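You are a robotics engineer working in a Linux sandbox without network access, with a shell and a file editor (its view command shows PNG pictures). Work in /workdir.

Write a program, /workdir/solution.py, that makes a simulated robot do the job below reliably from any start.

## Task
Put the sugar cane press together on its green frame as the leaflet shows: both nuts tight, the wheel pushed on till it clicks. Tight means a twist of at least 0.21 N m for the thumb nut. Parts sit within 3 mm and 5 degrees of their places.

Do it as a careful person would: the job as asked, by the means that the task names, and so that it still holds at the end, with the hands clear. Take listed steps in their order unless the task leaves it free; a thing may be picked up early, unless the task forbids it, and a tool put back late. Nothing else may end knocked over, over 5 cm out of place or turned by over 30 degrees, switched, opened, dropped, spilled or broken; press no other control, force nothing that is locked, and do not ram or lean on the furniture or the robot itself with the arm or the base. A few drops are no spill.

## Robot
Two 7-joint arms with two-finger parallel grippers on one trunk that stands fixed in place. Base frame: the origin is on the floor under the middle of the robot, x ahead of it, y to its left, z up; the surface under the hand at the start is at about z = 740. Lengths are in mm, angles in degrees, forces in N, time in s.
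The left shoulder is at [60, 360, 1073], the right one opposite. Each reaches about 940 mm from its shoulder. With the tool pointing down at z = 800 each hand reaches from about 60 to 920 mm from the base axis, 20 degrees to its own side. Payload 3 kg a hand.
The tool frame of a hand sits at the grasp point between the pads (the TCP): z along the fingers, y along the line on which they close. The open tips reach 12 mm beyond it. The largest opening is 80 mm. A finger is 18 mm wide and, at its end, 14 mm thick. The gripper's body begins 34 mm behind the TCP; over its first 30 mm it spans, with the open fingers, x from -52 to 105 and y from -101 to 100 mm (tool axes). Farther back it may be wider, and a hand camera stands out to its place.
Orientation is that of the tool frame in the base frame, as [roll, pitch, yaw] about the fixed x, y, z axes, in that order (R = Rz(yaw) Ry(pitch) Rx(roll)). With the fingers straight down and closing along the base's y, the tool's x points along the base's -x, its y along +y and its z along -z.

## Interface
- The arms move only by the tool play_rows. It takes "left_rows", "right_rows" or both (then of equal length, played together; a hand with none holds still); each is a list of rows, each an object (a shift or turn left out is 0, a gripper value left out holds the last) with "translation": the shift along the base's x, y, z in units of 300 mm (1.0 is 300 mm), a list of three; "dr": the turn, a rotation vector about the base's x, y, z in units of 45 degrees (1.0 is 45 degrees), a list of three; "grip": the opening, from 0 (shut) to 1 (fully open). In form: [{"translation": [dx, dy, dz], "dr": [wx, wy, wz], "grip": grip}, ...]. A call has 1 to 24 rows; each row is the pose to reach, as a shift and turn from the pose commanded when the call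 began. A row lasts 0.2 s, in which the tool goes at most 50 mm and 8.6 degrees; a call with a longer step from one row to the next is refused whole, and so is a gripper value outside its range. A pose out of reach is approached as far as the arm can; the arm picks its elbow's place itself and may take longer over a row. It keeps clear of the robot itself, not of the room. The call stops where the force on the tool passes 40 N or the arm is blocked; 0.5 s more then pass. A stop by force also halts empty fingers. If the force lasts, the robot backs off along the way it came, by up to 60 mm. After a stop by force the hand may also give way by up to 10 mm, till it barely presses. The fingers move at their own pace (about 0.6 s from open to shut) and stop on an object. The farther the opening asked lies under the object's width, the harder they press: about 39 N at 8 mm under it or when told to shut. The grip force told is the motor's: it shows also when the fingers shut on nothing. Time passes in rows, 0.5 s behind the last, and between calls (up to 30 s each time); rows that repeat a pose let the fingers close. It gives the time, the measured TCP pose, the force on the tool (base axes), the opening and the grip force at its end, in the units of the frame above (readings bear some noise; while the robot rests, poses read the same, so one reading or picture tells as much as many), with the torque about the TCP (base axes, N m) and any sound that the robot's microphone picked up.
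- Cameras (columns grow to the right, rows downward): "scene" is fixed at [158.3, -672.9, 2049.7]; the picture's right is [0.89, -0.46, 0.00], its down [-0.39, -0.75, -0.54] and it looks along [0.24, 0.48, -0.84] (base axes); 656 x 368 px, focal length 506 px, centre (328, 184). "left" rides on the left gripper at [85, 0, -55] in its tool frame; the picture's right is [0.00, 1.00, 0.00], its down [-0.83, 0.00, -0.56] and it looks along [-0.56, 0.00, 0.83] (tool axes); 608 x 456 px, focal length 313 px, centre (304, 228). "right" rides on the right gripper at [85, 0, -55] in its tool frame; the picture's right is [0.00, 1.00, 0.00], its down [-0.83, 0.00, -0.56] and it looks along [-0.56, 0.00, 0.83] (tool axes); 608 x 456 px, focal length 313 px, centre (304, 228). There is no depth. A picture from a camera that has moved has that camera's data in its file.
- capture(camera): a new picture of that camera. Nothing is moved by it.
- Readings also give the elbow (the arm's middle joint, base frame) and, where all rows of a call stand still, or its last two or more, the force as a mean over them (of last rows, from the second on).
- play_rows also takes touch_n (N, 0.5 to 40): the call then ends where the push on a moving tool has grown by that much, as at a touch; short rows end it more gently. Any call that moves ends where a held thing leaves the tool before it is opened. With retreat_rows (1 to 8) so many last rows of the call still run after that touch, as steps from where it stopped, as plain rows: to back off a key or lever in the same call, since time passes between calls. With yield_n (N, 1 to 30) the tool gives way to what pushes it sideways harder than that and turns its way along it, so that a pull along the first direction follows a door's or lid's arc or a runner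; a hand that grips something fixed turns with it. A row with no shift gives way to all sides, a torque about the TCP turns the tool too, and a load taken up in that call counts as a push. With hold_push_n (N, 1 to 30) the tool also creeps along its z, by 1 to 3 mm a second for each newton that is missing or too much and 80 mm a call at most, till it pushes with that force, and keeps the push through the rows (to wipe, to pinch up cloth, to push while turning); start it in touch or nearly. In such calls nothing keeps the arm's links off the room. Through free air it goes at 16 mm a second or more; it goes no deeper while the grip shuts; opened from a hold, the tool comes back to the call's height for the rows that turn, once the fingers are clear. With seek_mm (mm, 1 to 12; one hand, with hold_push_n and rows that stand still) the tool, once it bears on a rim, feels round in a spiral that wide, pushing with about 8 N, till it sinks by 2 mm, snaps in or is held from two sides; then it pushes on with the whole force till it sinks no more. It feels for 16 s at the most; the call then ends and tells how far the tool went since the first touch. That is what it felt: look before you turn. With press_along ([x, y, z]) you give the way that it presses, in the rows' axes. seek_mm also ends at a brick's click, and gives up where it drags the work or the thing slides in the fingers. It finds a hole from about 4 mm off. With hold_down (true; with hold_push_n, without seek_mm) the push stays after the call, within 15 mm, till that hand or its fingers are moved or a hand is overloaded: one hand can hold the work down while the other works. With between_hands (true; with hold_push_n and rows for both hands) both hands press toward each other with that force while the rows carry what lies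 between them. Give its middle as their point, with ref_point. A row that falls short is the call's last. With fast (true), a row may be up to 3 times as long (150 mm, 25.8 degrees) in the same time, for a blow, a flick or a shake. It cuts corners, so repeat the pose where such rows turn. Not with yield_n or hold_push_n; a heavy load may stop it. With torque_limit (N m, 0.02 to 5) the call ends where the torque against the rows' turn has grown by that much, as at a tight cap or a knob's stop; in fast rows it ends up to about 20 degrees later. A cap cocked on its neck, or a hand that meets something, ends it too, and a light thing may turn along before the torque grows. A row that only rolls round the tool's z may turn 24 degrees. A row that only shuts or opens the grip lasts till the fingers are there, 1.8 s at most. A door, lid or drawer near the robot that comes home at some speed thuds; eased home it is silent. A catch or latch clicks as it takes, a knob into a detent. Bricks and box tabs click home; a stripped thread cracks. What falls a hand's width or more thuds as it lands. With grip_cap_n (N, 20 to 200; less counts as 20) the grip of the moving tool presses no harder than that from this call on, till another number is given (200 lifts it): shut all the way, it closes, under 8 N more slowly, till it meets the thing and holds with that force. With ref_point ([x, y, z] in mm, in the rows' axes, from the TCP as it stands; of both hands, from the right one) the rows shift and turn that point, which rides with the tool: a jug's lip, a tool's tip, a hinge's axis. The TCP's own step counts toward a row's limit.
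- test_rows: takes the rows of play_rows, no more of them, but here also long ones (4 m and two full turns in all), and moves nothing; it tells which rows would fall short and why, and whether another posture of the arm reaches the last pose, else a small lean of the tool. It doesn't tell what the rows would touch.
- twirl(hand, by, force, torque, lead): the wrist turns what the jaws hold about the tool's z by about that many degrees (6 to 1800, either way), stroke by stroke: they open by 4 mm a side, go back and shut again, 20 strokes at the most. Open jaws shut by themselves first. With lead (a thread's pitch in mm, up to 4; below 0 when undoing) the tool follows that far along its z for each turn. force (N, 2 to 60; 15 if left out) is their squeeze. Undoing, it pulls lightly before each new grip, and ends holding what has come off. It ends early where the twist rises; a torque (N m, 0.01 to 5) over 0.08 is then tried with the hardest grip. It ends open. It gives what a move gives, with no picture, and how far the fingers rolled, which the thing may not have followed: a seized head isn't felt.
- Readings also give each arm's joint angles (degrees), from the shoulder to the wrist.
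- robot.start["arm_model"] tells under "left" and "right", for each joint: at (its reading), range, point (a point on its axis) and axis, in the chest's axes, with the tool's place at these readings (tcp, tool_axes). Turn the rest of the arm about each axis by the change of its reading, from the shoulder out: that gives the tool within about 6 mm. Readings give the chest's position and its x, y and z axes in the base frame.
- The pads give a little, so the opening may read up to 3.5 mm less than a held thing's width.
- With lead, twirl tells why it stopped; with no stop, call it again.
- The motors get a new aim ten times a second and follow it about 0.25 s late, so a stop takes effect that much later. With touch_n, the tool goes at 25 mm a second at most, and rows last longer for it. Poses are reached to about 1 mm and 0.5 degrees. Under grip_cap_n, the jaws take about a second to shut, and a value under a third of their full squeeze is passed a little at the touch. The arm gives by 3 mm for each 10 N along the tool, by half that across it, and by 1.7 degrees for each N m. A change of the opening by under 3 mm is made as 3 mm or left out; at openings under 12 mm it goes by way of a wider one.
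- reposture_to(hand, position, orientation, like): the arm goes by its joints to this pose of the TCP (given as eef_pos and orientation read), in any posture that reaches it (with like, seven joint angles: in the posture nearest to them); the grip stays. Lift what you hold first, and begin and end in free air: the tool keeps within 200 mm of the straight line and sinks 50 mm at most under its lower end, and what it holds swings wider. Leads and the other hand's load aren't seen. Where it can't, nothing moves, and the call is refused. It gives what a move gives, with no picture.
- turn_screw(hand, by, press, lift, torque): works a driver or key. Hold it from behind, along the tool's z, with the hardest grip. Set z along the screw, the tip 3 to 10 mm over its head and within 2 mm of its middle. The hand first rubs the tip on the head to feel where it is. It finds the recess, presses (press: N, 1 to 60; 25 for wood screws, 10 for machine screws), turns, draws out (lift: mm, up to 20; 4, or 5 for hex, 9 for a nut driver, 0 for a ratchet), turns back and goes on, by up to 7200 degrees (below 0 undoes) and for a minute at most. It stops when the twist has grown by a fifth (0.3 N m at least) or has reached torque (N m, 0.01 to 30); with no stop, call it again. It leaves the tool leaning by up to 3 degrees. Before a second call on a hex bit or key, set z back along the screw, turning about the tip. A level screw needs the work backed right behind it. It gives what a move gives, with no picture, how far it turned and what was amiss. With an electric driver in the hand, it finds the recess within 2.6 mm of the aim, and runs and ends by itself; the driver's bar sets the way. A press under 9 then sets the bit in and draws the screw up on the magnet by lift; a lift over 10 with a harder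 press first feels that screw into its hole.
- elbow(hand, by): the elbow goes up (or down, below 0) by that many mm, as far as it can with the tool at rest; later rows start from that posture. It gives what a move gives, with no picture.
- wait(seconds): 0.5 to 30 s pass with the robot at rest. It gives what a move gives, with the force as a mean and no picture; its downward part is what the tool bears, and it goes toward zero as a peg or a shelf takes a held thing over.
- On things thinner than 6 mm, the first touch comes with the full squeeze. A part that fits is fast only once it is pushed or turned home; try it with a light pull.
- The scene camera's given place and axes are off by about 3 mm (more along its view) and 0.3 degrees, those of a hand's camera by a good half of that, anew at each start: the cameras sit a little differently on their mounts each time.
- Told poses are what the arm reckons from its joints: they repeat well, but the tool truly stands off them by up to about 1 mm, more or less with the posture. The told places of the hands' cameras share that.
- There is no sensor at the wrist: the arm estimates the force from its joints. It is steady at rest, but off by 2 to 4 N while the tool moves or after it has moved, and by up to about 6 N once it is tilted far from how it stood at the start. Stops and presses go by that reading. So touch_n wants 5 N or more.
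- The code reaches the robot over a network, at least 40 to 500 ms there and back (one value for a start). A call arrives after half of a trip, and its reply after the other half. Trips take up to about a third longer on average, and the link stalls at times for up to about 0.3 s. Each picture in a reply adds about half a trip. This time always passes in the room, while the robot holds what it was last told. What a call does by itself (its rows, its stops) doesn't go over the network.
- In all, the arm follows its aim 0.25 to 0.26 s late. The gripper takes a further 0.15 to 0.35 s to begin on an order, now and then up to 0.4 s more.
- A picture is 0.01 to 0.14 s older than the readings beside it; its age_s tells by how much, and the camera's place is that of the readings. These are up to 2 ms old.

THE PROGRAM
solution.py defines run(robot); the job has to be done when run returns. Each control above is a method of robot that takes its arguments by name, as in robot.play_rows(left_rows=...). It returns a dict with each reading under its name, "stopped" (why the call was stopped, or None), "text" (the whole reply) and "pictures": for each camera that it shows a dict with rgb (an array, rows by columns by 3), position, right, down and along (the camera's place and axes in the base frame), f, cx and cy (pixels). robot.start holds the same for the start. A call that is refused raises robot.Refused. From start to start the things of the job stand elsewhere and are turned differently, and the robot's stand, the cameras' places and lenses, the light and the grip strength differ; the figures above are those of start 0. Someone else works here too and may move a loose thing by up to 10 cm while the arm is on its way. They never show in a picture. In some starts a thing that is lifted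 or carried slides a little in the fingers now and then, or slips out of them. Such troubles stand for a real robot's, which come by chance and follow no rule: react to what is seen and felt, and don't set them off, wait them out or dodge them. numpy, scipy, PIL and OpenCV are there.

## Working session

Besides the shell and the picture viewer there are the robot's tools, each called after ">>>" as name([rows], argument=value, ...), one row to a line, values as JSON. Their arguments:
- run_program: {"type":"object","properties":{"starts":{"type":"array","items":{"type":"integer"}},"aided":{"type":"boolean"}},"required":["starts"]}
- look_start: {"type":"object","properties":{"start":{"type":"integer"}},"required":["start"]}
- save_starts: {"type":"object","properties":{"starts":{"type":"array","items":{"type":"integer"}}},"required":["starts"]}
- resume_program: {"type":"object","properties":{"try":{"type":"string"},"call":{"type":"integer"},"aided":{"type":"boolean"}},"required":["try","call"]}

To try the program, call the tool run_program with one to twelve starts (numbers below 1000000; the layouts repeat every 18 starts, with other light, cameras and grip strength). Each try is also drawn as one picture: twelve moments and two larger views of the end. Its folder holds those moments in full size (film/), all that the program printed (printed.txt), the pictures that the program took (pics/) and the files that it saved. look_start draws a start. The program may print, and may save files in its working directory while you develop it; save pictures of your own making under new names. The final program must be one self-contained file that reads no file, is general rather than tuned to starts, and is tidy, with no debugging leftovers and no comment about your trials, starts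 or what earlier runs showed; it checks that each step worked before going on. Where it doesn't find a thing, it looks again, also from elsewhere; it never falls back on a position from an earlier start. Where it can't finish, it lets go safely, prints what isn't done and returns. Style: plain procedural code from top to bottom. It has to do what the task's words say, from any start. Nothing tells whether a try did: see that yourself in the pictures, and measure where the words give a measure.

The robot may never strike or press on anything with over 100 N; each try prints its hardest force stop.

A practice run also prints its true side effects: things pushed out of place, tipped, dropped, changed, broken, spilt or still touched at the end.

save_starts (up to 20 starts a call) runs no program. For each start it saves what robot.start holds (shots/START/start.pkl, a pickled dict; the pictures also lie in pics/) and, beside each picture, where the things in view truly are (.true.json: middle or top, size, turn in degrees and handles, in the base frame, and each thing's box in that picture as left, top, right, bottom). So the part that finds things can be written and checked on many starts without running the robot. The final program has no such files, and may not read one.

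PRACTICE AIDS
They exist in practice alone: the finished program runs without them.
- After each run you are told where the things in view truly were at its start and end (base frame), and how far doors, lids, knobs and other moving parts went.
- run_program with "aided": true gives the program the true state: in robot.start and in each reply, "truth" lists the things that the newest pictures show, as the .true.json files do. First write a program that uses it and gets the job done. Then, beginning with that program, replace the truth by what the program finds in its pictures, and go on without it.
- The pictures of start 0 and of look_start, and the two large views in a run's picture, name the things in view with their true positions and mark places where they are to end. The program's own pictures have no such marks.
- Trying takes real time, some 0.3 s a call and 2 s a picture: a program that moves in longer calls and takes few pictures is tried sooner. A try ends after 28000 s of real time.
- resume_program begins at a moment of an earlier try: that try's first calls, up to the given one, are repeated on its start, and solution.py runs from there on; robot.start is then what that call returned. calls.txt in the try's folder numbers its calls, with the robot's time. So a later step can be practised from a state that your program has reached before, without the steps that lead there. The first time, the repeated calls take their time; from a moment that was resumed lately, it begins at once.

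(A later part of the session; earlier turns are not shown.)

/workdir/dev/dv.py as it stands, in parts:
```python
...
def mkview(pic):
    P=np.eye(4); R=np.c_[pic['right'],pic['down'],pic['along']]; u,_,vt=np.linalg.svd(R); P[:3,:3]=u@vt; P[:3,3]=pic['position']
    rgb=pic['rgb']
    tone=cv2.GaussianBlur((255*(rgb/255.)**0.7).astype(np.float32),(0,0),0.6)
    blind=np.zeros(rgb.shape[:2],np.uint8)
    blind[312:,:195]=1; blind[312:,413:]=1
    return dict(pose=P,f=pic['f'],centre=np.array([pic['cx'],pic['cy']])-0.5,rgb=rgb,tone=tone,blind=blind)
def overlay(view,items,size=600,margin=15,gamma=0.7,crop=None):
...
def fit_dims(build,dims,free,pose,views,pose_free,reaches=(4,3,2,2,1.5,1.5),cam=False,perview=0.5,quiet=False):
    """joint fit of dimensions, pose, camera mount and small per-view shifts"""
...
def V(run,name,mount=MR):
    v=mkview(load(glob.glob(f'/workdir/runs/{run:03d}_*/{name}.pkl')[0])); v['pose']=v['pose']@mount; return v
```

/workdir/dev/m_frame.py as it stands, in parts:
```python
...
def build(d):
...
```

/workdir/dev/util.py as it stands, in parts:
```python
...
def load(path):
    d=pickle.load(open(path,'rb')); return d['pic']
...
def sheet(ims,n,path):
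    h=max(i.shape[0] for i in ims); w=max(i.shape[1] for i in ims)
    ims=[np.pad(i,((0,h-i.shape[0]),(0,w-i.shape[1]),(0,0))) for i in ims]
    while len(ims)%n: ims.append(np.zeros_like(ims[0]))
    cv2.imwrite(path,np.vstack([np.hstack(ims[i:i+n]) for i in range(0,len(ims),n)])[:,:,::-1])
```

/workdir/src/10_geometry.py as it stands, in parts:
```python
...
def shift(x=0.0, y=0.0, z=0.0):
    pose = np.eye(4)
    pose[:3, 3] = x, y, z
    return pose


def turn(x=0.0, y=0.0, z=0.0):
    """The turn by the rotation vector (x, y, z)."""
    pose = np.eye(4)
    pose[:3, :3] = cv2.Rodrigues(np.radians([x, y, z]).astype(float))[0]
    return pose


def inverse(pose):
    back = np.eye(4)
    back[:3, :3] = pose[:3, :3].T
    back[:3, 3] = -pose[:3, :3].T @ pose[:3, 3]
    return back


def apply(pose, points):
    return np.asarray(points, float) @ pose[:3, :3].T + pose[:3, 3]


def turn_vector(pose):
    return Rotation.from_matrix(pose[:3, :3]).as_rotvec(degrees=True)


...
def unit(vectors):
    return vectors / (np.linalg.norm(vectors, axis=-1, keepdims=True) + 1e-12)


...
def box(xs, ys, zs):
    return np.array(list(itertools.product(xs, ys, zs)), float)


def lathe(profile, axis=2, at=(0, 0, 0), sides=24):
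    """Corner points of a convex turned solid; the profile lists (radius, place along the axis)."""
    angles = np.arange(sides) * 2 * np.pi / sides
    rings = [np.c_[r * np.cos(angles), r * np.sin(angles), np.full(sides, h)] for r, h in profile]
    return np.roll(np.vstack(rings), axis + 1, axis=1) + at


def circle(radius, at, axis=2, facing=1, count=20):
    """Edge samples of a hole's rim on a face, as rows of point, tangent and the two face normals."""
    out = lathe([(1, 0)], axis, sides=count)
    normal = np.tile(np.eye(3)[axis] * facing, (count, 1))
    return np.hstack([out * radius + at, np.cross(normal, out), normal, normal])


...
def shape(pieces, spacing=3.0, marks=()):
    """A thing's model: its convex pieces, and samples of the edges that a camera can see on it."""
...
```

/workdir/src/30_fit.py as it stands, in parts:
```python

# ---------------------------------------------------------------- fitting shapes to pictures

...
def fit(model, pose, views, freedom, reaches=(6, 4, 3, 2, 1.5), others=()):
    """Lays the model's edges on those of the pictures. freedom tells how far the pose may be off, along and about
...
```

View /workdir/pics/b.png

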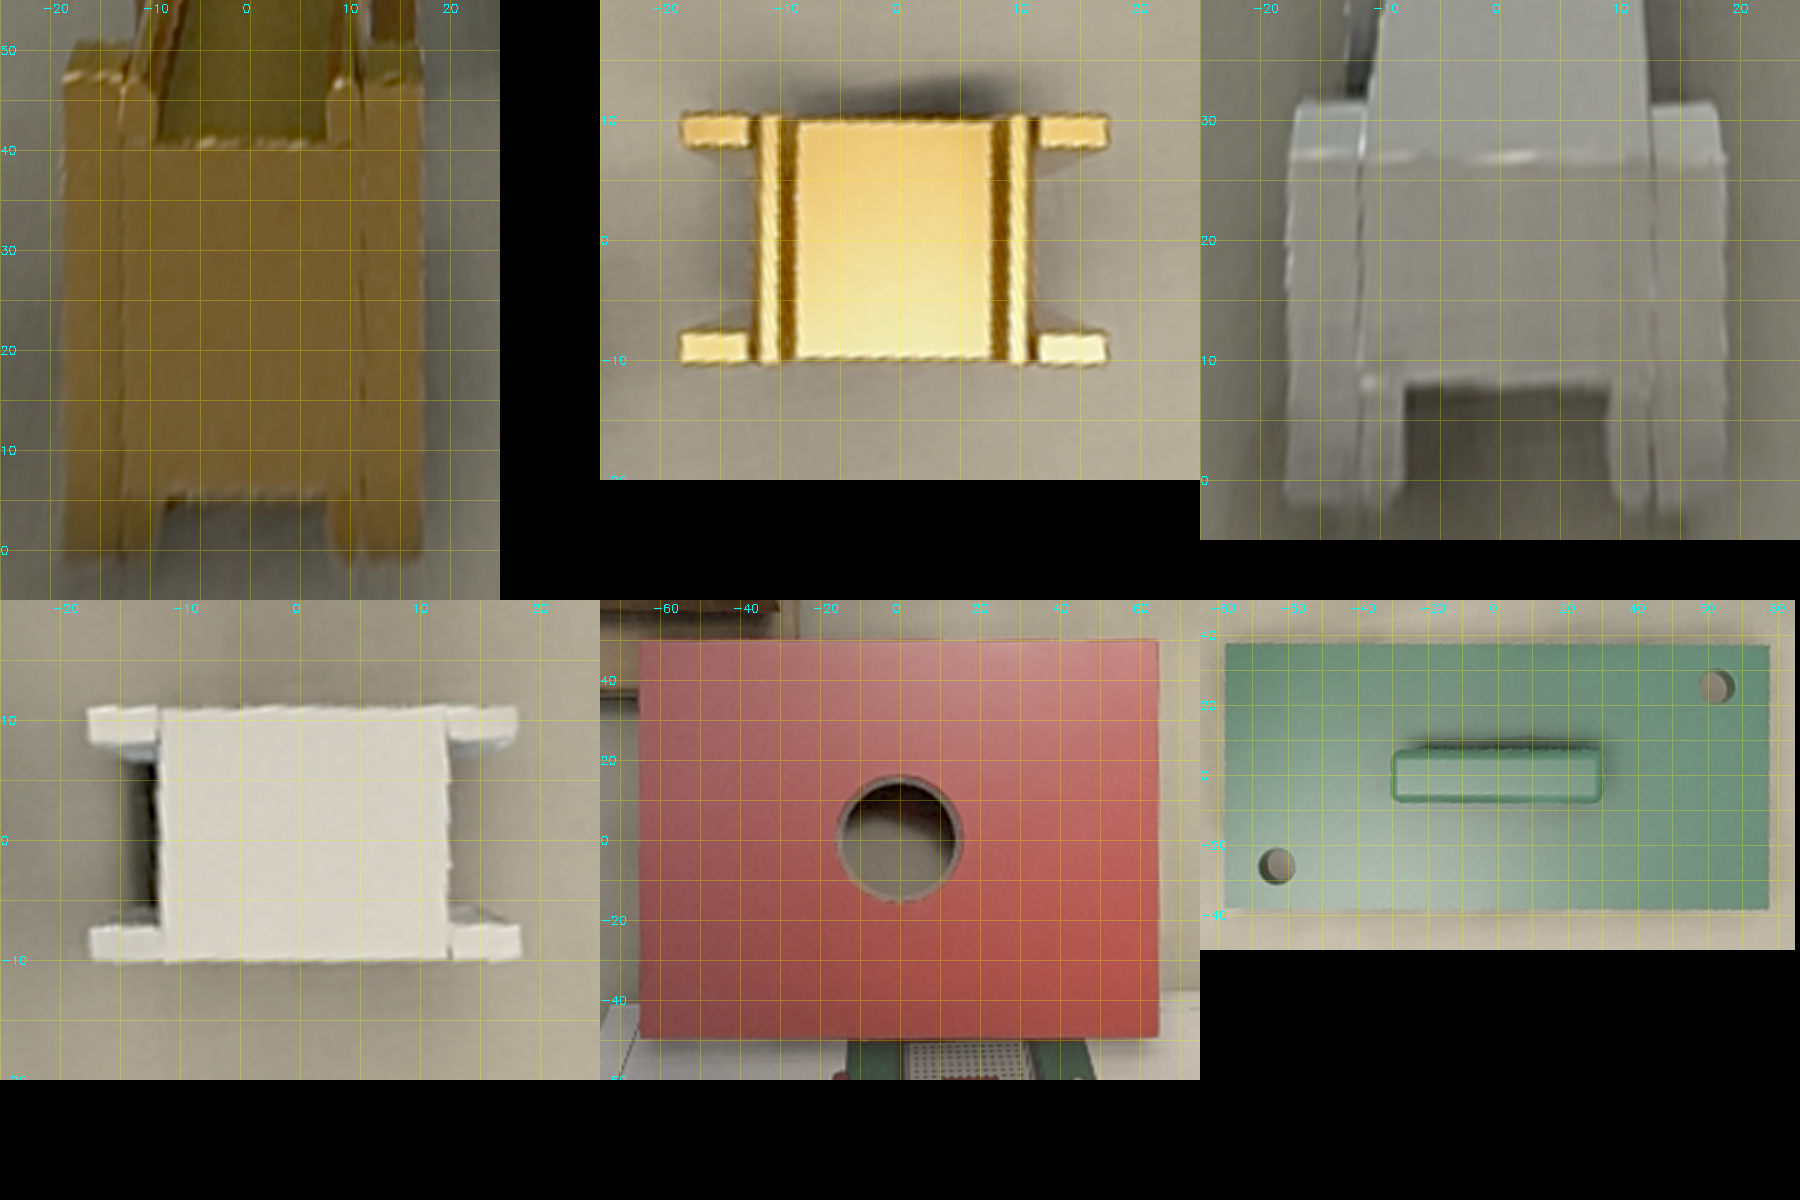

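View /workdir/pics/c.png

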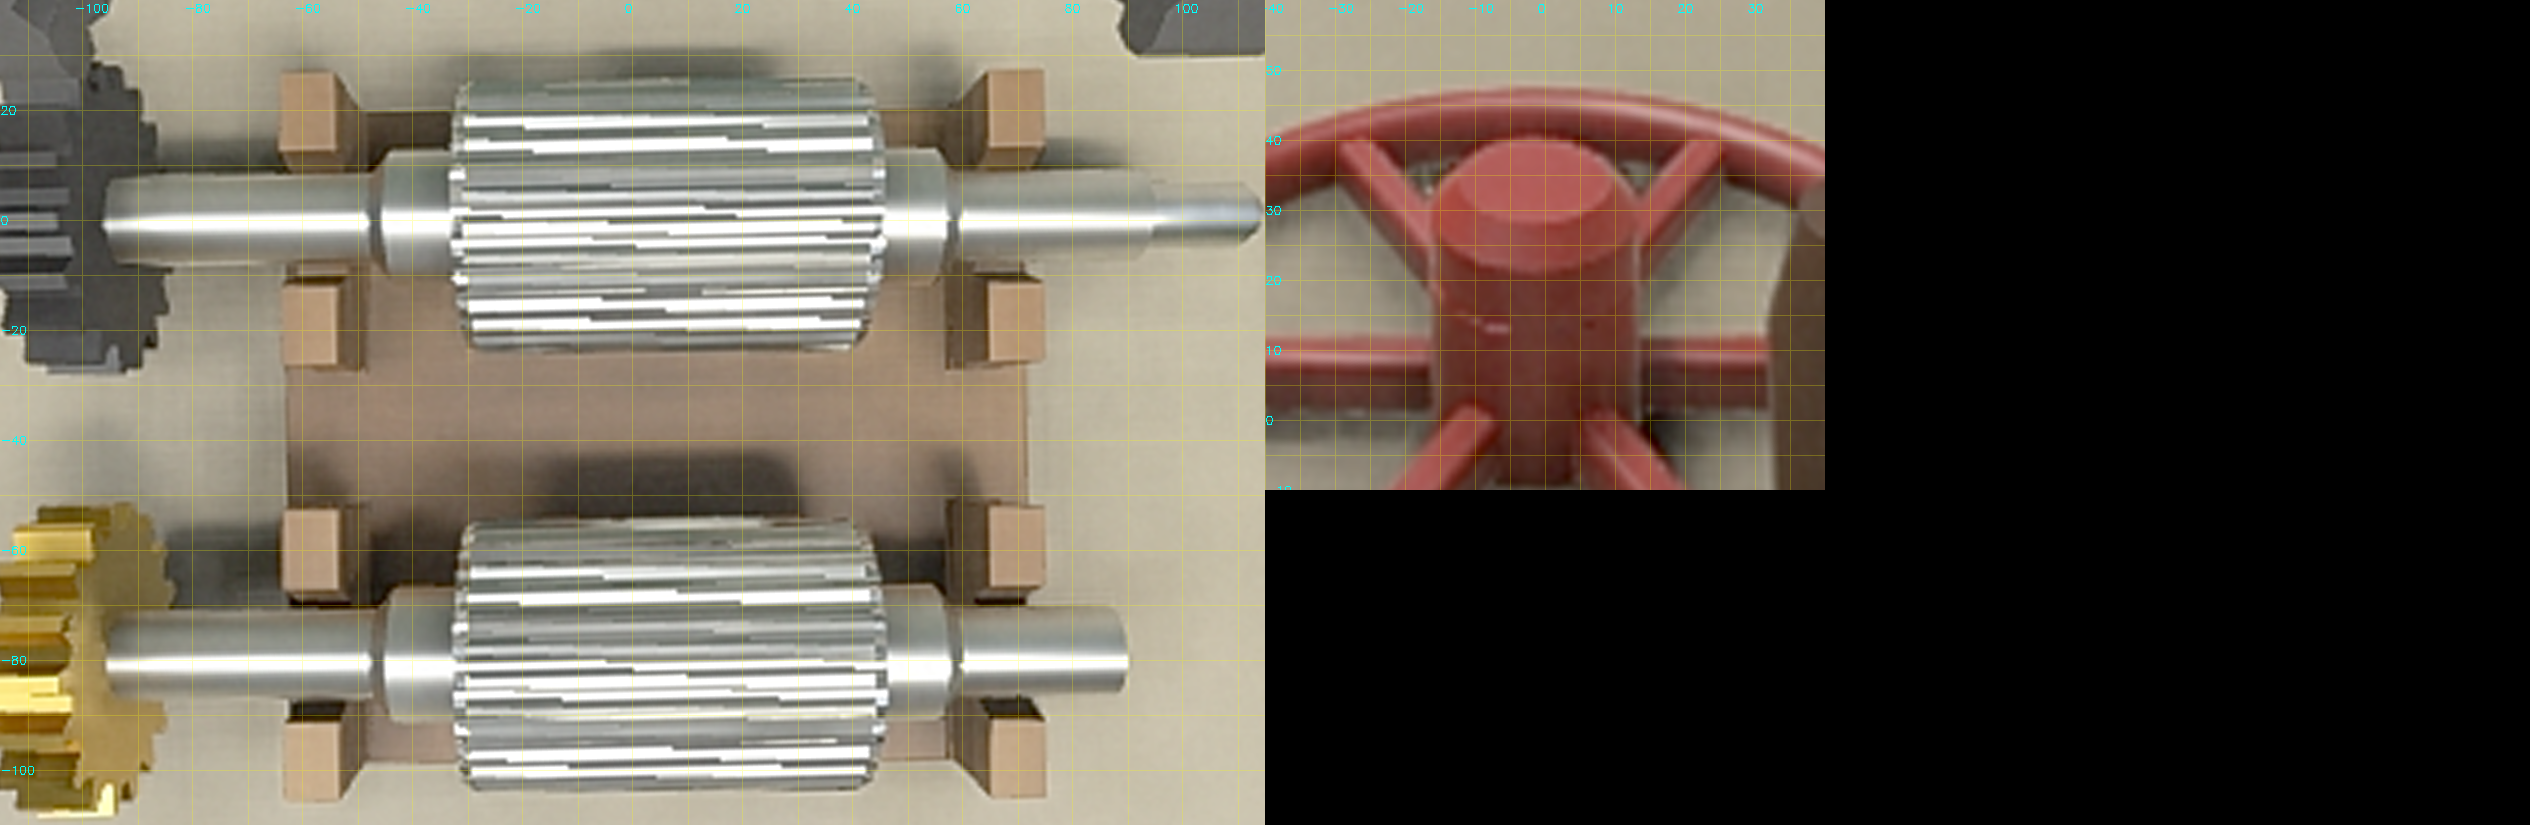

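```bash
cd /workdir
cat > dev/m_parts.py <<'E'
exec(open('/workdir/dev/dv.py').read())
I=lambda x,y,z,a: shift(x,y,z)@turn(z=a)
G=lambda d: type('D',(),d)
def bearing(d):
    g=G(d); P=[box((-g.bx,g.bx),(-g.y,g.y),(g.n0,g.n1))]
    for s in (1,-1):
        P.append(box((s*g.nx,s*g.bx),(-g.y,g.y),(0.3,g.h-0.3 if g.n1<g.h-2 else g.n1)))
        for t in (1,-1): P.append(box((s*g.bx,s*g.fx),(t*g.fy,t*g.y),(0,g.h if g.n1<g.h-2 else g.n1)))
    return shape(P,1.5)
def plate(d):
    g=G(d); return shape([box((-g.x,g.x),(-g.y,g.y),(0,g.t)),box((-g.hx,g.hx),(-g.hy,g.hy),(g.t,g.h))],3,[circle(g.r,(-s*g.sx,s*g.sy,g.t)) for s in (1,-1)])
def pan(d):
    g=G(d); P=[]
    for s in (1,-1):
        P+= [box((s*(g.x-g.w),s*g.x),(-g.y+g.c,g.y-g.c),(0,g.h)),box((-g.x+g.c,g.x-g.c),(s*(g.y-g.w),s*g.y),(0,g.h))]
    P.append(box((-g.x+g.w,g.x-g.w),(-g.y+g.w,g.y-g.w),(0,g.b)))
    return shape(P,3)
def strainer(d):
    g=G(d); P=[box((-g.x,g.x),(-g.y,g.y),(g.z0,g.z1)),box((-g.tx,g.tx),(-g.ty,g.ty),(g.z1,g.h))]+[box((-g.lx,g.lx),(s*(g.ly-2),s*g.ly),(0,g.z0)) for s in (1,-1)]
    return shape(P,3)
def guard(d):
    g=G(d); return shape([box((-g.t,g.t),(-g.y,g.y),(-g.z,g.z)),lathe([(g.fr,-g.t),(g.fr,-g.fl)],0)],3,[circle(g.r,(g.t,0,0),0,1,30),circle(g.r,(-g.fl,0,0),0,-1,30)])
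def nut(d):
    g=G(d); return shape([lathe([(g.R,0),(g.R,g.h)],sides=36)],2,[circle(g.r,(0,0,g.h))])
def roller(d):
    g=G(d); P=[lathe([(g.R,-g.L),(g.R,g.L)],1),lathe([(g.r,-g.c1),(g.cr,-g.c0),(g.cr,g.c0),(g.r,g.c1)],1),lathe([(g.r,-g.e),(g.r,g.g0)],1),lathe([(g.gr,g.g0),(g.gr,g.g1)],1)]
    if 'tr' in d: P.append(lathe([(g.tr-2,-g.te),(g.tr,-g.te+3),(g.tr,-g.e)],1))
    return shape(P,3)
def wheel(d):
    g=G(d); P=[lathe([(g.hr,0),(g.hr,g.h0),(g.hr1,g.h1)]),lathe([(g.kr0,10),(g.kr,g.kz),(g.kr1,g.kh)],at=(g.kx,0,0))]
    for k in range(6): P.append(apply(turn(z=60*k),box((14,g.R),(-g.sw,g.sw),(g.s0,g.s1))))
    a=np.radians(np.arange(0,360,22.5)); ring=np.c_[g.R+g.r*np.cos(a),0*a,g.z+g.r*np.sin(a)]
    for k in range(36): P.append(np.vstack([apply(turn(z=10*k),ring),apply(turn(z=10*k+10),ring)]))
    return shape(P,6)
E4=np.eye(4)
out=[]
def go(name,build,dims,pose,views,fixed=(),show=(0,),pf=[3,3,1e-4,1e-4,1e-4,3],**kw):
    print(name)
    d,T,vs=fit_dims(build,dims,[k for k in dims if k not in fixed],pose,views,pf,**kw)
    for i in show: out.append(overlay(vs[i],[(build(d),T)],450))
MR=shift(0.0,0.9,2.0)@turn(-0.1,0.14,0.04)
R4=lambda n:[V(4,n+str(i),MR) for i in range(3)]
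L4=lambda n:[V(4,n+str(i),E4) for i in range(3)]
go('bronze',bearing,dict(bx=12,y=10.5,n0=7,n1=41,nx=8.5,h=48,fx=18,fy=7.6),I(317,-72,740,79),R4('bronze'),show=(0,))
go('nylon',bearing,dict(bx=12,y=10.5,n0=9,n1=29,nx=8.5,h=29,fx=18,fy=7.6),I(331,-146,740,7),R4('nylon'),fixed=['h'],show=(2,))
go('plate',plate,dict(x=38,y=78,t=8,hx=7,hy=30,h=28,r=5,sx=26,sy=63),I(311,-362,740,-7),R4('plate')+[V(5,'plate3',MR)],show=(0,))
go('pan',pan,dict(x=75,y=49,w=1.5,c=8,h=30,b=1.5),I(392,219,740,75),L4('pan')+[V(5,'pan3',E4)],fixed=['c','b'],cam=True,show=(0,))
go('strainer',strainer,dict(x=69,y=43,z0=10,z1=12,tx=3.5,ty=15,h=36,lx=58,ly=36),I(379,431,740,34),L4('strainer')+[V(5,f'strainer{i}',E4) for i in (3,4,5)],cam=True,show=(5,))
go('guard',guard,dict(t=2.5,y=65,z=50,fr=19,fl=24.5,r=16),I(677,-186,764,-1)@turn(y=-90),R4('guard')+[V(5,f'guard{i}',MR) for i in (3,4)],fixed=['fl'],pf=[1,3,3,3,1,1],show=(3,))
go('nut',nut,dict(R=14.5,h=16,r=4),I(609,96,740,0),[V(4,'nut0',E4),V(4,'tip0',E4)],cam=True,fixed=['h'])
rv=L4('rollers')+[V(4,n,E4) for n in ('gear0','gear1','tip0')]
go('drive',roller,dict(R=24.5,L=35,r=8,cr=12,c0=50,c1=52,e=85,g0=99,g1=113,gr=26,tr=6,te=105),I(631,256,776,-1),rv,cam=True,pf=[3,3,1,1e-4,1e-4,2],show=(1,5))
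go('plain',roller,dict(R=24.5,L=35,r=8,cr=12,c0=50,c1=52,e=79,g0=99,g1=113,gr=26),I(553,256,776,-1),rv,cam=True,pf=[3,3,1,1e-4,1e-4,2],show=(1,))
go('wheel',wheel,dict(hr=15,h0=30,hr1=11,h1=34,kr0=6,kr=10,kz=45,kr1=8,kh=64,kx=70,R=70,r=6,z=6,sw=3,s0=2,s1=10),I(467,-345,740,-60),R4('wheel')+[V(5,'wheel3',MR)],show=(3,),reaches=(6,4,3,2,2,1.5))
sheet(out,4,'/workdir/pics/a.png')
E
time python3 dev/m_parts.py
```

```text
bronze
pose [316.75 -71.56 740.  ] [ 0.   0.  78.9] share 0.63 mount [ 0.  0.  0. -0.  0.  0.] perview rms 0.25
bx=11.35(0.14), y=10.40(0.08), n0=5.51(0.77), n1=40.78(0.52), nx=8.99(0.12), h=47.00(0.45), fx=17.78(0.11), fy=7.86(0.10)
nylon
pose [ 330.41 -145.39  740.  ] [ 0.   -0.    6.74] share 0.78 mount [ 0.  0.  0. -0.  0. -0.] perview rms 0.12
bx=12.11(0.08), y=10.68(0.07), n0=9.49(0.58), n1=27.96(0.36), nx=8.38(0.22), fx=17.97(0.11), fy=7.58(0.09)
plate
pose [ 310.39 -361.45  740.  ] [-0.   -0.   -7.13] share 0.77 mount [ 0.  0.  0. -0.  0. -0.] perview rms 0.24
x=37.88(0.08), y=77.84(0.15), t=7.56(0.27), hx=6.56(0.14), hy=27.31(0.27), h=27.07(0.40), r=4.85(0.12), sx=25.97(0.19), sy=62.84(0.20)
pan
pose [392.39 218.27 740.  ] [-0.   -0.   75.34] share 0.58 mount [ 0.86  0.44  0.18 -0.01  0.03 -0.01] perview rms 0.29
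x=74.46(0.60), y=47.71(0.38), w=0.02(0.06), h=30.93(0.29)
strainer
pose [378.84 430.14 740.  ] [-0.  -0.  34.2] share 0.78 mount [ 0.41 -0.06 -0.24  0.14  0.04 -0.04] perview rms 0.21
x=69.91(0.57), y=43.45(0.36), z0=9.95(0.48), z1=12.33(0.48), tx=3.89(0.11), ty=15.68(0.22), h=35.15(0.56), lx=58.05(0.98), ly=37.86(0.80)
guard
pose [ 676.47 -185.98  763.27] [ -0.83 -90.19  -0.66] share 0.8 mount [ 0.  0. -0. -0.  0.  0.] perview rms 0.18
t=2.35(0.11), y=64.96(0.17), z=49.82(0.13), fr=19.00(3.00), r=15.80(0.13)
nut
pose [608.49  94.74 740.  ] [ 0.   -0.    0.08] share 0.6 mount [ 0.55 -0.34  1.33  0.01  0.02  0.02] perview rms 0.1
R=14.56(0.16), r=4.22(0.12)
drive
pose [630.55 255.82 776.18] [-0.   -0.   -0.69] share 0.59 mount [0.61 0.65 1.86 0.24 0.02 0.02] perview rms 0.13
R=24.07(0.12), L=35.04(0.17), r=8.15(0.09), cr=12.18(0.14), c0=48.18(0.24), c1=51.41(0.24), e=85.30(0.40), g0=97.08(0.39), g1=110.67(0.41), gr=26.52(0.19), tr=6.06(0.16), te=106.14(0.43)
plain
pose [552.08 256.56 775.97] [-0.   -0.   -0.69] share 0.56 mount [ 0.29 -0.19  0.23  0.04  0.09  0.01] perview rms 0.1
R=24.39(0.12), L=35.24(0.17), r=8.12(0.11), cr=12.19(0.16), c0=48.70(0.24), c1=52.02(0.26), e=80.91(0.38), g0=98.01(0.40), g1=111.47(0.44), gr=26.88(0.17)
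wheel
pose [ 466.68 -344.65  740.  ] [  0.    -0.   -59.91] share 0.47 mount [-0.  0.  0. -0. -0.  0.] perview rms 0.15
hr=15.15(0.15), h0=29.22(0.48), hr1=11.09(0.16), h1=33.15(0.45), kr0=6.91(0.39), kr=11.95(0.30), kz=45.95(1.52), kr1=7.96(0.14), kh=63.16(0.36), kx=70.06(0.22), R=70.05(0.13), r=5.61(0.06), z=5.36(0.38), sw=3.14(0.11), s0=2.23(0.50), s1=8.51(0.41)
real	0m24.457s
user	0m31.402s
sys	0m0.240s
```

View /workdir/pics/a.png

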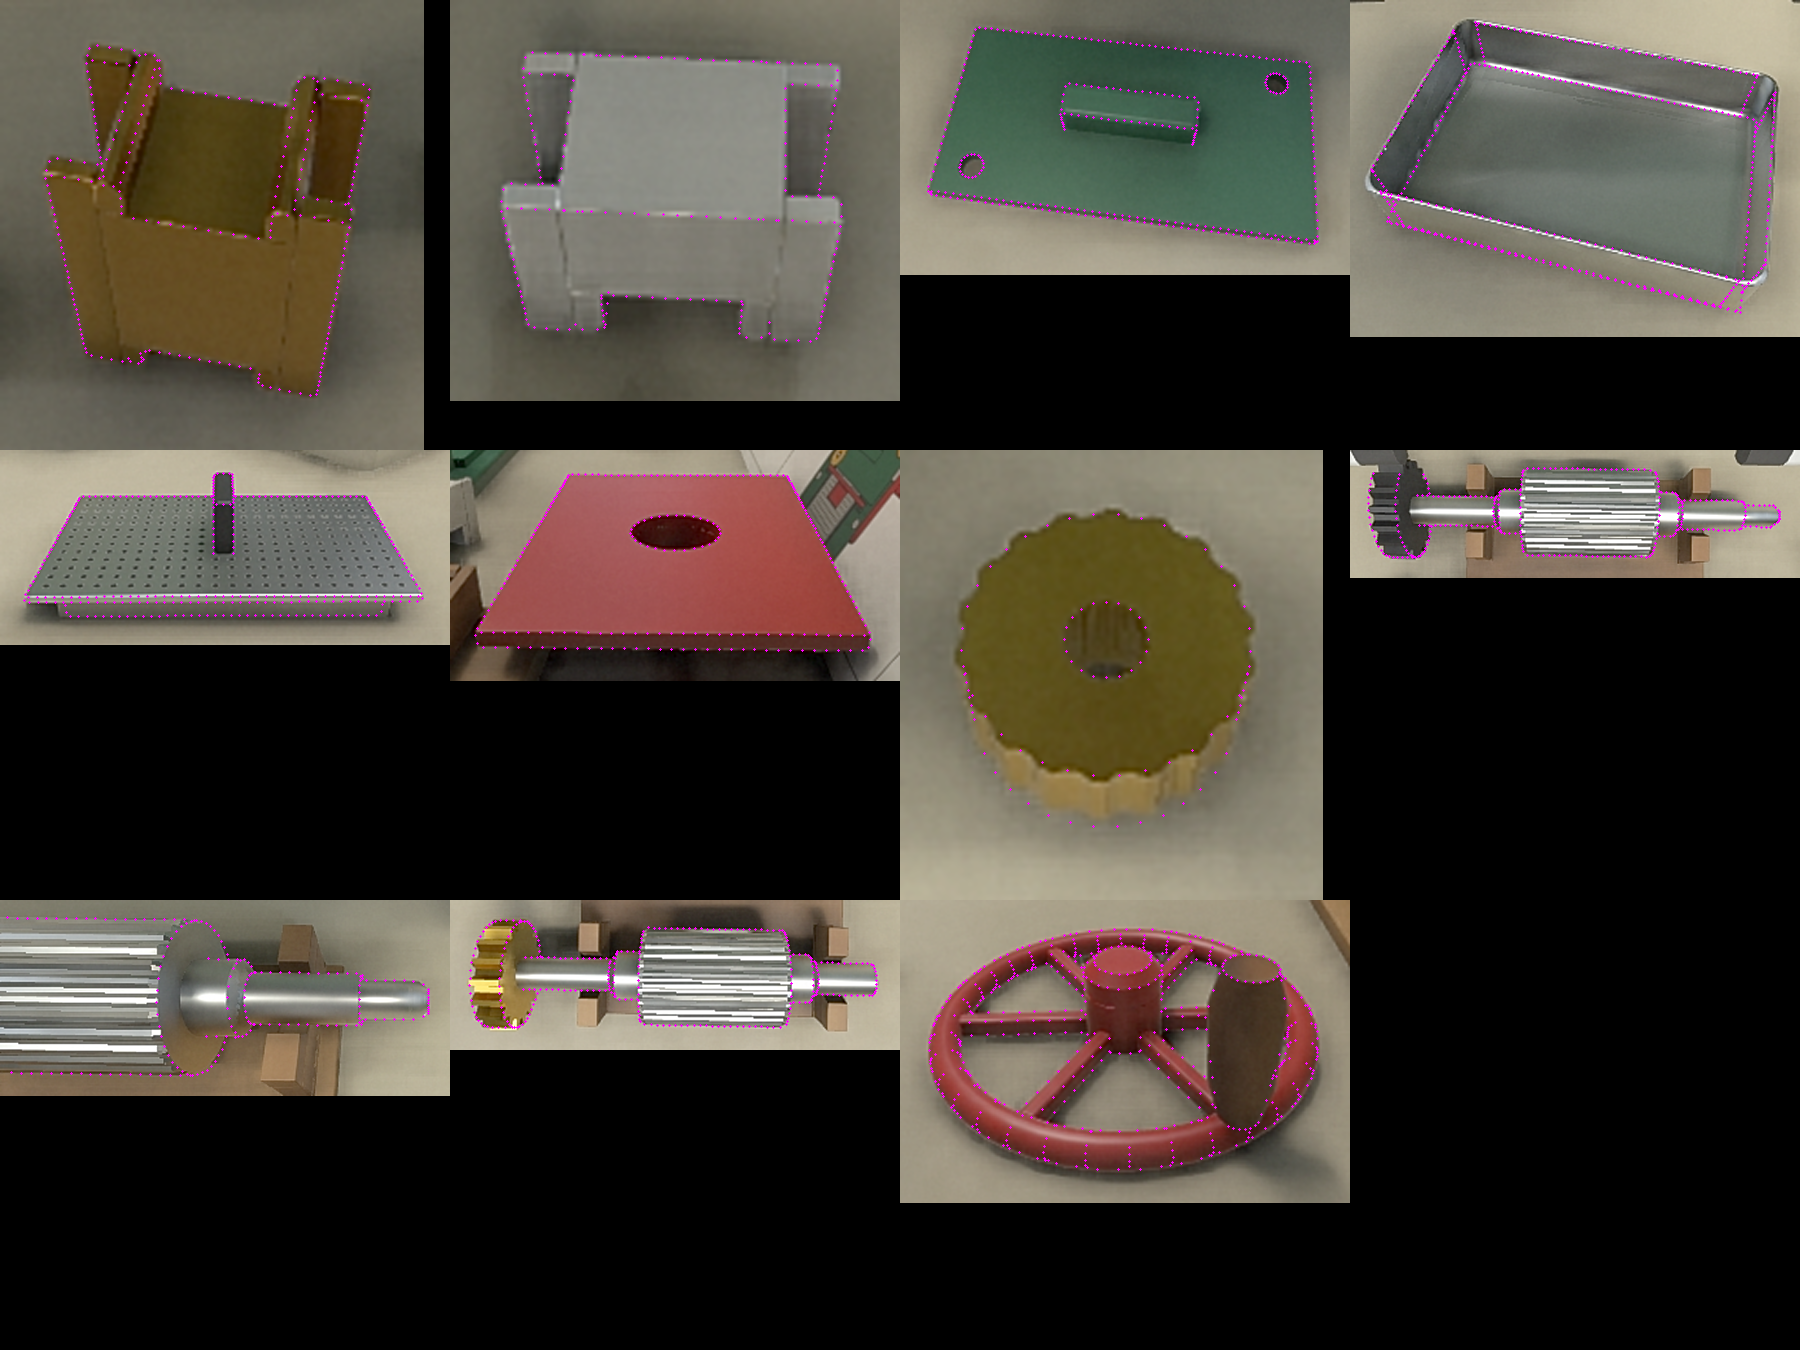

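```bash
cd /workdir
python3 - <<'E'
exec(open('/workdir/dev/dv.py').read())
ims=[]
for i,h in [(1,'left'),(1,'right'),(0,'left'),(17,'right')]:
    p=pickle.load(open(f'/workdir/shots/{i}/start.pkl','rb'))['pictures'][h]
    im=p['rgb'][305:415,405:525]
    im=cv2.resize((255*(im/255.)**0.55).astype(np.uint8),None,fx=7,fy=7,interpolation=cv2.INTER_CUBIC)
    for g in range(410,525,10): cv2.putText(im,str(g),((g-405)*7-10,12),0,0.4,(0,255,255),1); cv2.line(im,((g-405)*7+3,14),((g-405)*7+3,770),(120,120,0),1)
    for g in range(310,415,10): cv2.putText(im,str(g),(0,(g-305)*7+7),0,0.4,(0,255,255),1); cv2.line(im,(30,(g-305)*7+3),(840,(g-305)*7+3),(120,120,0),1)
    ims.append(im)
sheet(ims,2,'pics/a.png')
E
```

```text
(no output)
```

View /workdir/pics/a.png

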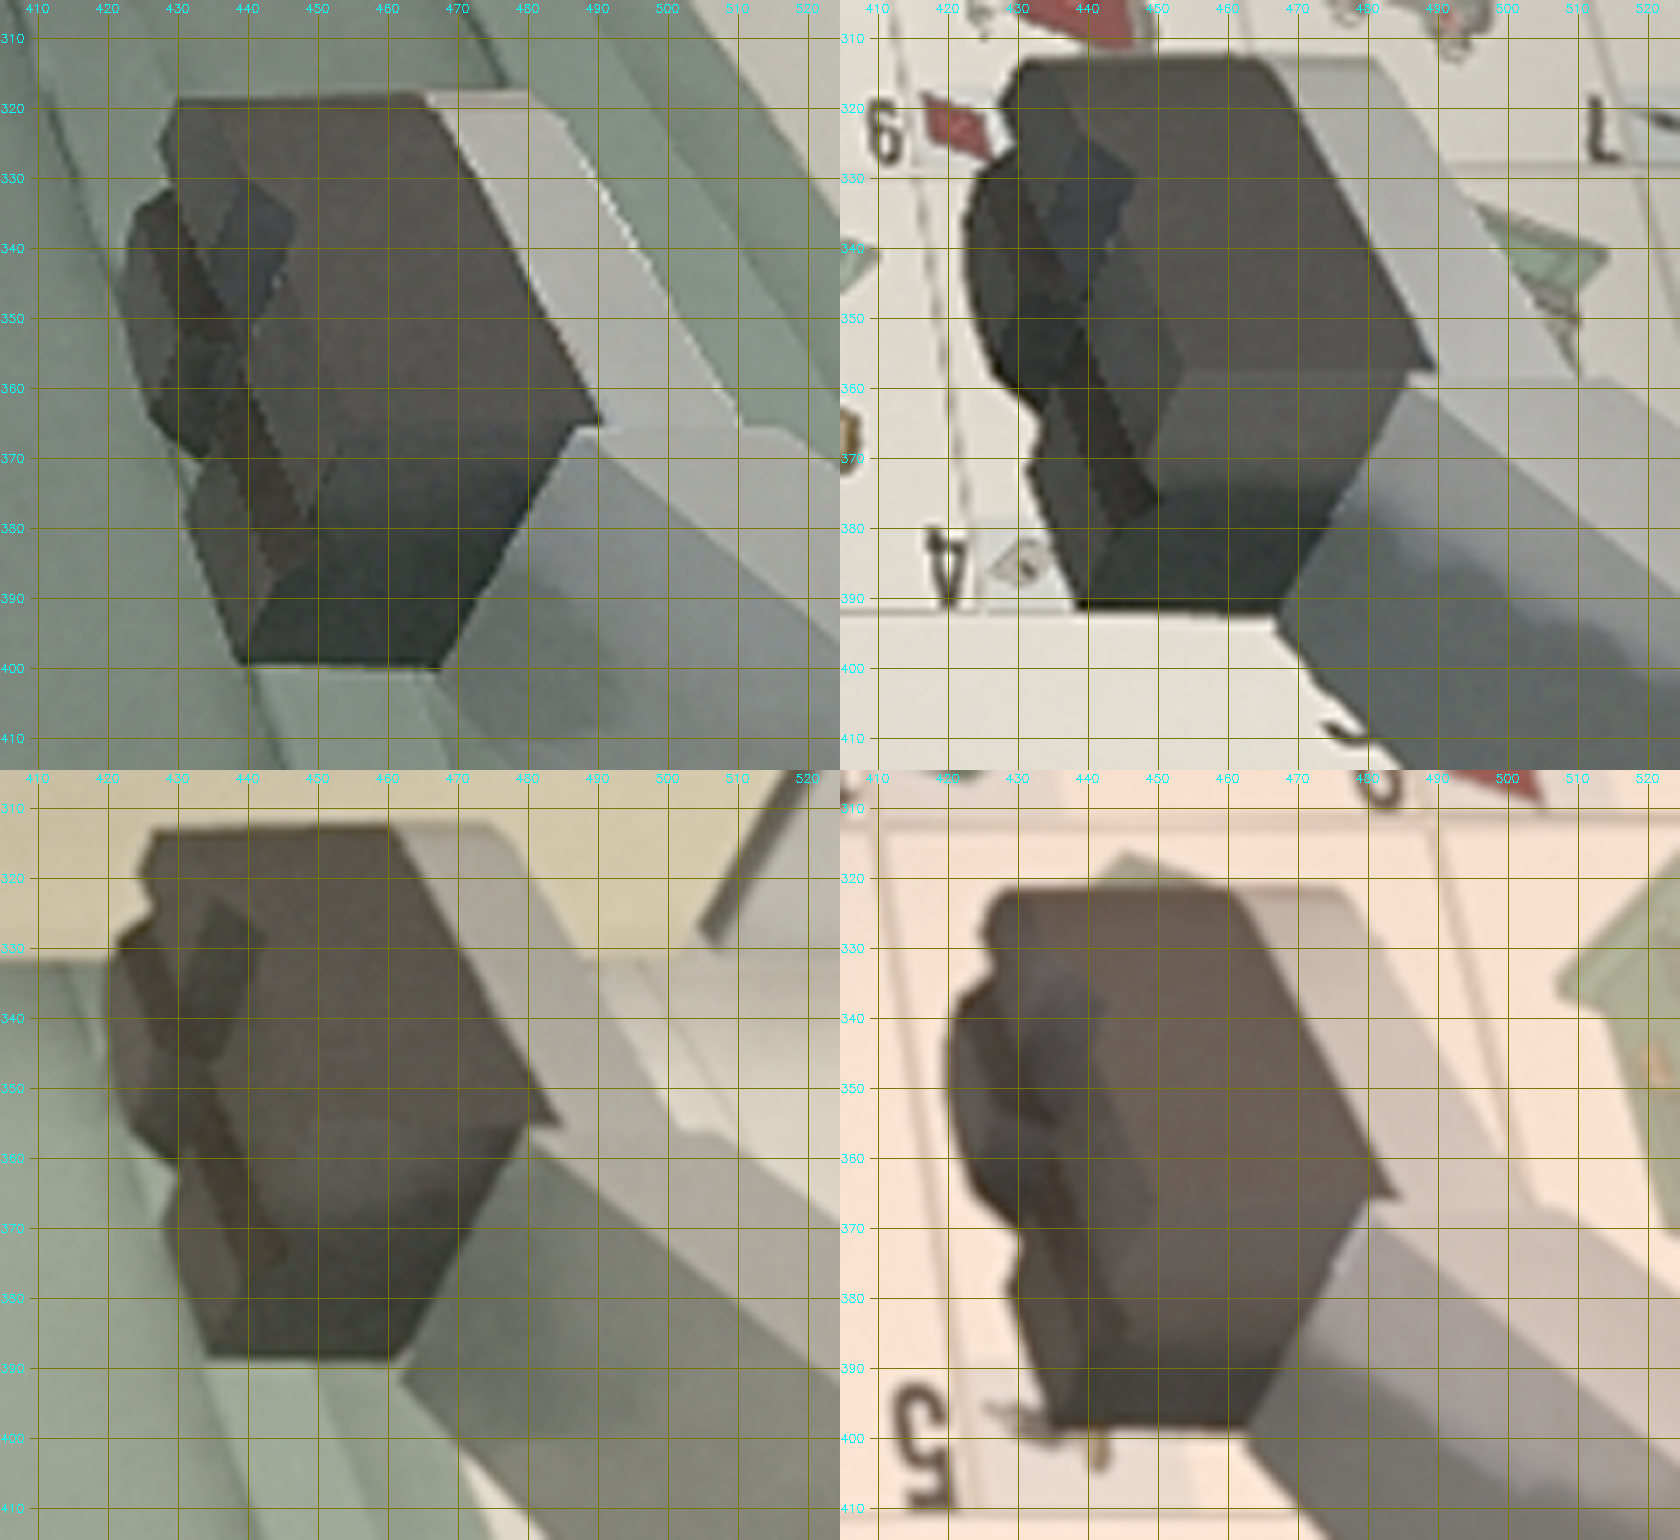

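```bash
cd /workdir && cat > dev/m_fing.py <<'E'
exec(open('/workdir/dev/dv.py').read())
def tool_pose(r,h):
    T=np.eye(4); T[:3,:3]=Rotation.from_euler('xyz',r[h+'_orientation'],degrees=True).as_matrix(); T[:3,3]=r[h+'_eef_pos']; return T
def seg(a,b,n=12):
    a,b=np.array(a,float),np.array(b,float); u=(np.arange(n)[:,None]+0.5)/n
    return np.hstack([a+u*(b-a),np.tile(np.r_[unit(b-a),[.7,0,-.7],[.7,0,-.7]],(n,1))])
def build(d):
    g=type('D',(),d); E=[]
    for s in (1,-1):
        E+=[seg((9,s*43,g.za),(9,s*49.5,g.zb)),seg((9,s*g.ya,13.5),(9,s*g.yb,-2)),seg((7,s*g.yc,-3),(-7,s*g.yd,-3)),seg((-9,s*42.5,g.zc),(-9,s*49,g.zd)),seg((-9,s*g.ye,-2),(-9,s*g.yf,2.5),8)]
    E=np.vstack(E); return dict(solids=[],edges=E,sharp=np.ones(len(E),bool))
views=[];G=[]
for i in range(18):
    s=pickle.load(open(f'/workdir/shots/{i}/start.pkl','rb'))
    for h in ('left','right'):
        v=mkview(s['pictures'][h]); v['blind'][:]=0; v['pose']=inverse(tool_pose(s,h))@v['pose']; views.append(v)
        G.append(np.r_[v['pose'][:3,3],turn_vector(v['pose'])])
G=np.array(G); np.set_printoptions(suppress=True,precision=2,linewidth=150)
print(G.mean(0),G.std(0))
d=dict(za=14.5,zb=14.5,ya=50.5,yb=50.5,yc=50,yd=50,zc=-3,zd=-3,ye=41.5,yf=41.5)
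m=build(d)
for it in range(3):
    m=build(d); vs=[];D=[];S=[]
    for v in views:
        best=None
        for a,b in itertools.product((-3,0,3),(-2,0,2)):
            T,sh=fit(m,shift(a*.7,b,a*.7),[v],np.array([5,5,5,0,0,0]),(6,4,2,1.5))
            if best is None or sh>best[1]: best=(T,sh)
        T,sh=best; D.append(T[:3,3]); S.append(sh)
        vs.append({**v,'pose':inverse(T)@v['pose']})
    D=np.array(D); mean=D.mean(0)
    for v in vs: v['pose']=shift(*mean)@v['pose']
    d,_,_=fit_dims(build,d,list(d),np.eye(4),vs,[0]*6,reaches=(3,2,1.5),perview=0.3)
    print('mean',mean,'std',D.std(0),'share',np.mean(S),np.min(S))
print(np.c_[G[:,:3]-[85,0,-55],-D,G[:,:3]-[85,0,-55]-D,S][:12])
print(np.corrcoef(np.c_[G[:,:3],D].T)[:3,3:])
print('start1 right mount in cam axes', views[3]['pose'][:3,:3].T@-D[3],'left',views[2]['pose'][:3,:3].T@-D[2])
print(G[0],views[0]['pose'])
E
python3 dev/m_fing.py
```

```text
[ 85.18   0.07 -54.52 -26.81 -26.81  87.08] [0.5  0.54 0.31 0.07 0.09 0.06]
pose [-0. -0. -0.] [-0. -0.  0.] share 0.48 mount [ 0. -0.  0.  0.  0. -0.] perview rms 0.1
za=14.20(0.14), zb=14.31(0.14), ya=49.41(0.08), yb=49.64(0.06), yc=50.64(0.07), yd=50.61(0.07), zc=-2.35(0.15), zd=-2.55(0.15), ye=40.40(0.06), yf=40.49(0.07)
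mean [-2.   -0.04 -0.64] std [1.39 1.16 1.25] share 0.5581472559300305 0.2854884835449233
pose [-0. -0. -0.] [ 0. -0.  0.] share 0.41 mount [ 0. -0.  0.  0.  0. -0.] perview rms 0.04
za=14.42(0.16), zb=13.68(0.17), ya=49.01(0.07), yb=49.21(0.05), yc=51.65(0.09), yd=51.63(0.08), zc=-1.92(0.12), zd=-2.03(0.14), ye=40.13(0.06), yf=40.11(0.07)
mean [-0.65 -0.05 -1.05] std [1.55 1.09 1.31] share 0.5369556841540704 0.27842138976907105
pose [-0.  0. -0.] [ 0. -0. -0.] share 0.28 mount [-0. -0.  0.  0. -0.  0.] perview rms 0.06
za=13.81(0.15), zb=13.85(0.16), ya=48.37(0.07), yb=48.54(0.06), yc=51.78(0.20), yd=51.56(0.19), zc=-2.39(0.16), zd=-2.50(0.19), ye=39.67(0.06), yf=39.73(0.07)
mean [-0.99  0.08 -1.95] std [1.64 1.44 1.11] share 0.5263318889678945 0.3190928861782329
[[ 1.1  -0.1   0.2  -0.73  0.47  1.66  0.37  0.37  1.86  0.53]
 [-0.09  0.95  0.85  2.56 -0.57  2.2   2.47  0.38  3.06  0.55]
 [ 0.4  -1.    0.4   1.62 -0.51  3.99  2.02 -1.51  4.39  0.52]
 [ 0.7   0.7   0.7   0.57 -2.52  2.05  1.27 -1.82  2.75  0.48]
 [ 1.01  0.05  0.45  1.31 -0.55  2.95  2.31 -0.5   3.4   0.51]
 [-0.19  0.85  0.65 -0.5  -2.41  1.38 -0.69 -1.56  2.03  0.52]
 [ 0.4   0.8   0.2  -0.53  0.48  1.94 -0.13  1.28  2.14  0.5 ]
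 [-0.71  0.35  1.05  2.4   1.03  1.41  1.7   1.37  2.46  0.54]
 [-0.4   0.3   0.1   0.91  2.3   3.83  0.51  2.6   3.93  0.48]
 [-0.3  -0.8   0.7   0.62 -0.41  3.88  0.32 -1.21  4.58  0.59]
 [ 0.7   0.1   0.1   1.71 -3.33  2.42  2.41 -3.23  2.52  0.48]
 [ 0.    0.5   0.9  -0.27  0.2   1.47 -0.27  0.7   2.37  0.47]]
[[ 0.27  0.15 -0.13]
 [ 0.13  0.08  0.3 ]
 [ 0.11 -0.06  0.22]]
start1 right mount in cam axes [-2.52 -1.62  1.37] left [-0.5  -3.59  2.38]
[ 86.1   -0.1  -54.8  -26.85 -26.86  87.12] [[ -0.    -0.83  -0.56  86.1 ]
 [  1.    -0.    -0.    -0.1 ]
 [ -0.    -0.56   0.83 -54.8 ]
 [  0.     0.     0.     1.  ]]
```

```bash
cd /workdir && python3 - <<'E'
exec(open('/workdir/dev/dv.py').read())
np.set_printoptions(suppress=True,precision=2,linewidth=150)
for n in ['fr0','fr1','fr5','fr7','fr13','wheel0','guard1','pan0','pan1','rollers2','gear0','nut0']:
    d=pickle.load(open(f'runs/004_start1/{n}.pkl','rb')); T=np.eye(4); T[:3,3],T[:3,:3]=d['pose']
    C=inverse(T)@mkview(d['pic'])['pose']; print(n,C[:3,3],turn_vector(C),d['pic']['age_s'])
s=pickle.load(open('shots/1/start.pkl','rb'))
T=shift(*s['right_eef_pos'])@turn(y=180)
C=inverse(T)@mkview(s['pictures']['right'])['pose']@shift(0,.9,1.5)@turn(-.1,.14,.04); print(C)
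def bp(u,v,ax,val):
    r=C[:3,:3]@[(u-303.5)/313.2,(v-227.5)/313.2,1]; return C[:3,3]+r*(val-C[ax,3])/r[ax]
for u,v in [(431,313),(465,312.5),(489.5,357.5),(485.5,358.5)]: print(bp(u,v,0,9))
for u,v in [(467,392.5),(438,391.5),(431.5,371)]: print(bp(u,v,0,-9))
E
```

```text
fr0 [ 85.8    0.71 -54.  ] [-26.89 -26.83  87.  ] 0.042
fr1 [ 85.28   0.67 -54.18] [-26.81 -26.97  86.96] 0.043
fr5 [ 84.6    0.68 -54.01] [-26.73 -26.76  86.89] 0.019
fr7 [ 85.71  -0.13 -54.3 ] [-26.87 -26.8   86.89] 0.047
fr13 [ 85.05   0.66 -54.2 ] [-26.79 -27.01  87.03] 0.025
wheel0 [ 85.48   0.6  -53.85] [-26.84 -26.81  86.91] 0.048
guard1 [ 85.01   0.33 -54.03] [-26.76 -26.98  86.99] 0.028
pan0 [ 85.5  -0.9 -54.5] [-26.82 -26.92  86.92] 0.048
pan1 [ 85.66  -0.92 -54.35] [-26.9  -26.97  86.95] 0.029
rollers2 [ 83.79  -0.65 -54.81] [-26.93 -26.82  86.94] 0.023
gear0 [ 84.35  -0.78 -54.72] [-27.03 -26.7   87.03] 0.018
nut0 [ 85.45  -0.78 -54.87] [-26.75 -26.87  86.95] 0.044
[[  0.    -0.83  -0.57  84.11]
 [  1.     0.     0.     0.7 ]
 [ -0.    -0.57   0.83 -53.57]
 [  0.     0.     0.     1.  ]]
[ 9.   39.69 10.19]
[ 9.   50.12 10.38]
[ 9.   50.16 -4.71]
[ 9.   48.96 -5.  ]
[-9.   49.65 -4.48]
[-9.   41.12 -4.18]
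[-9.   41.37  2.31]
```

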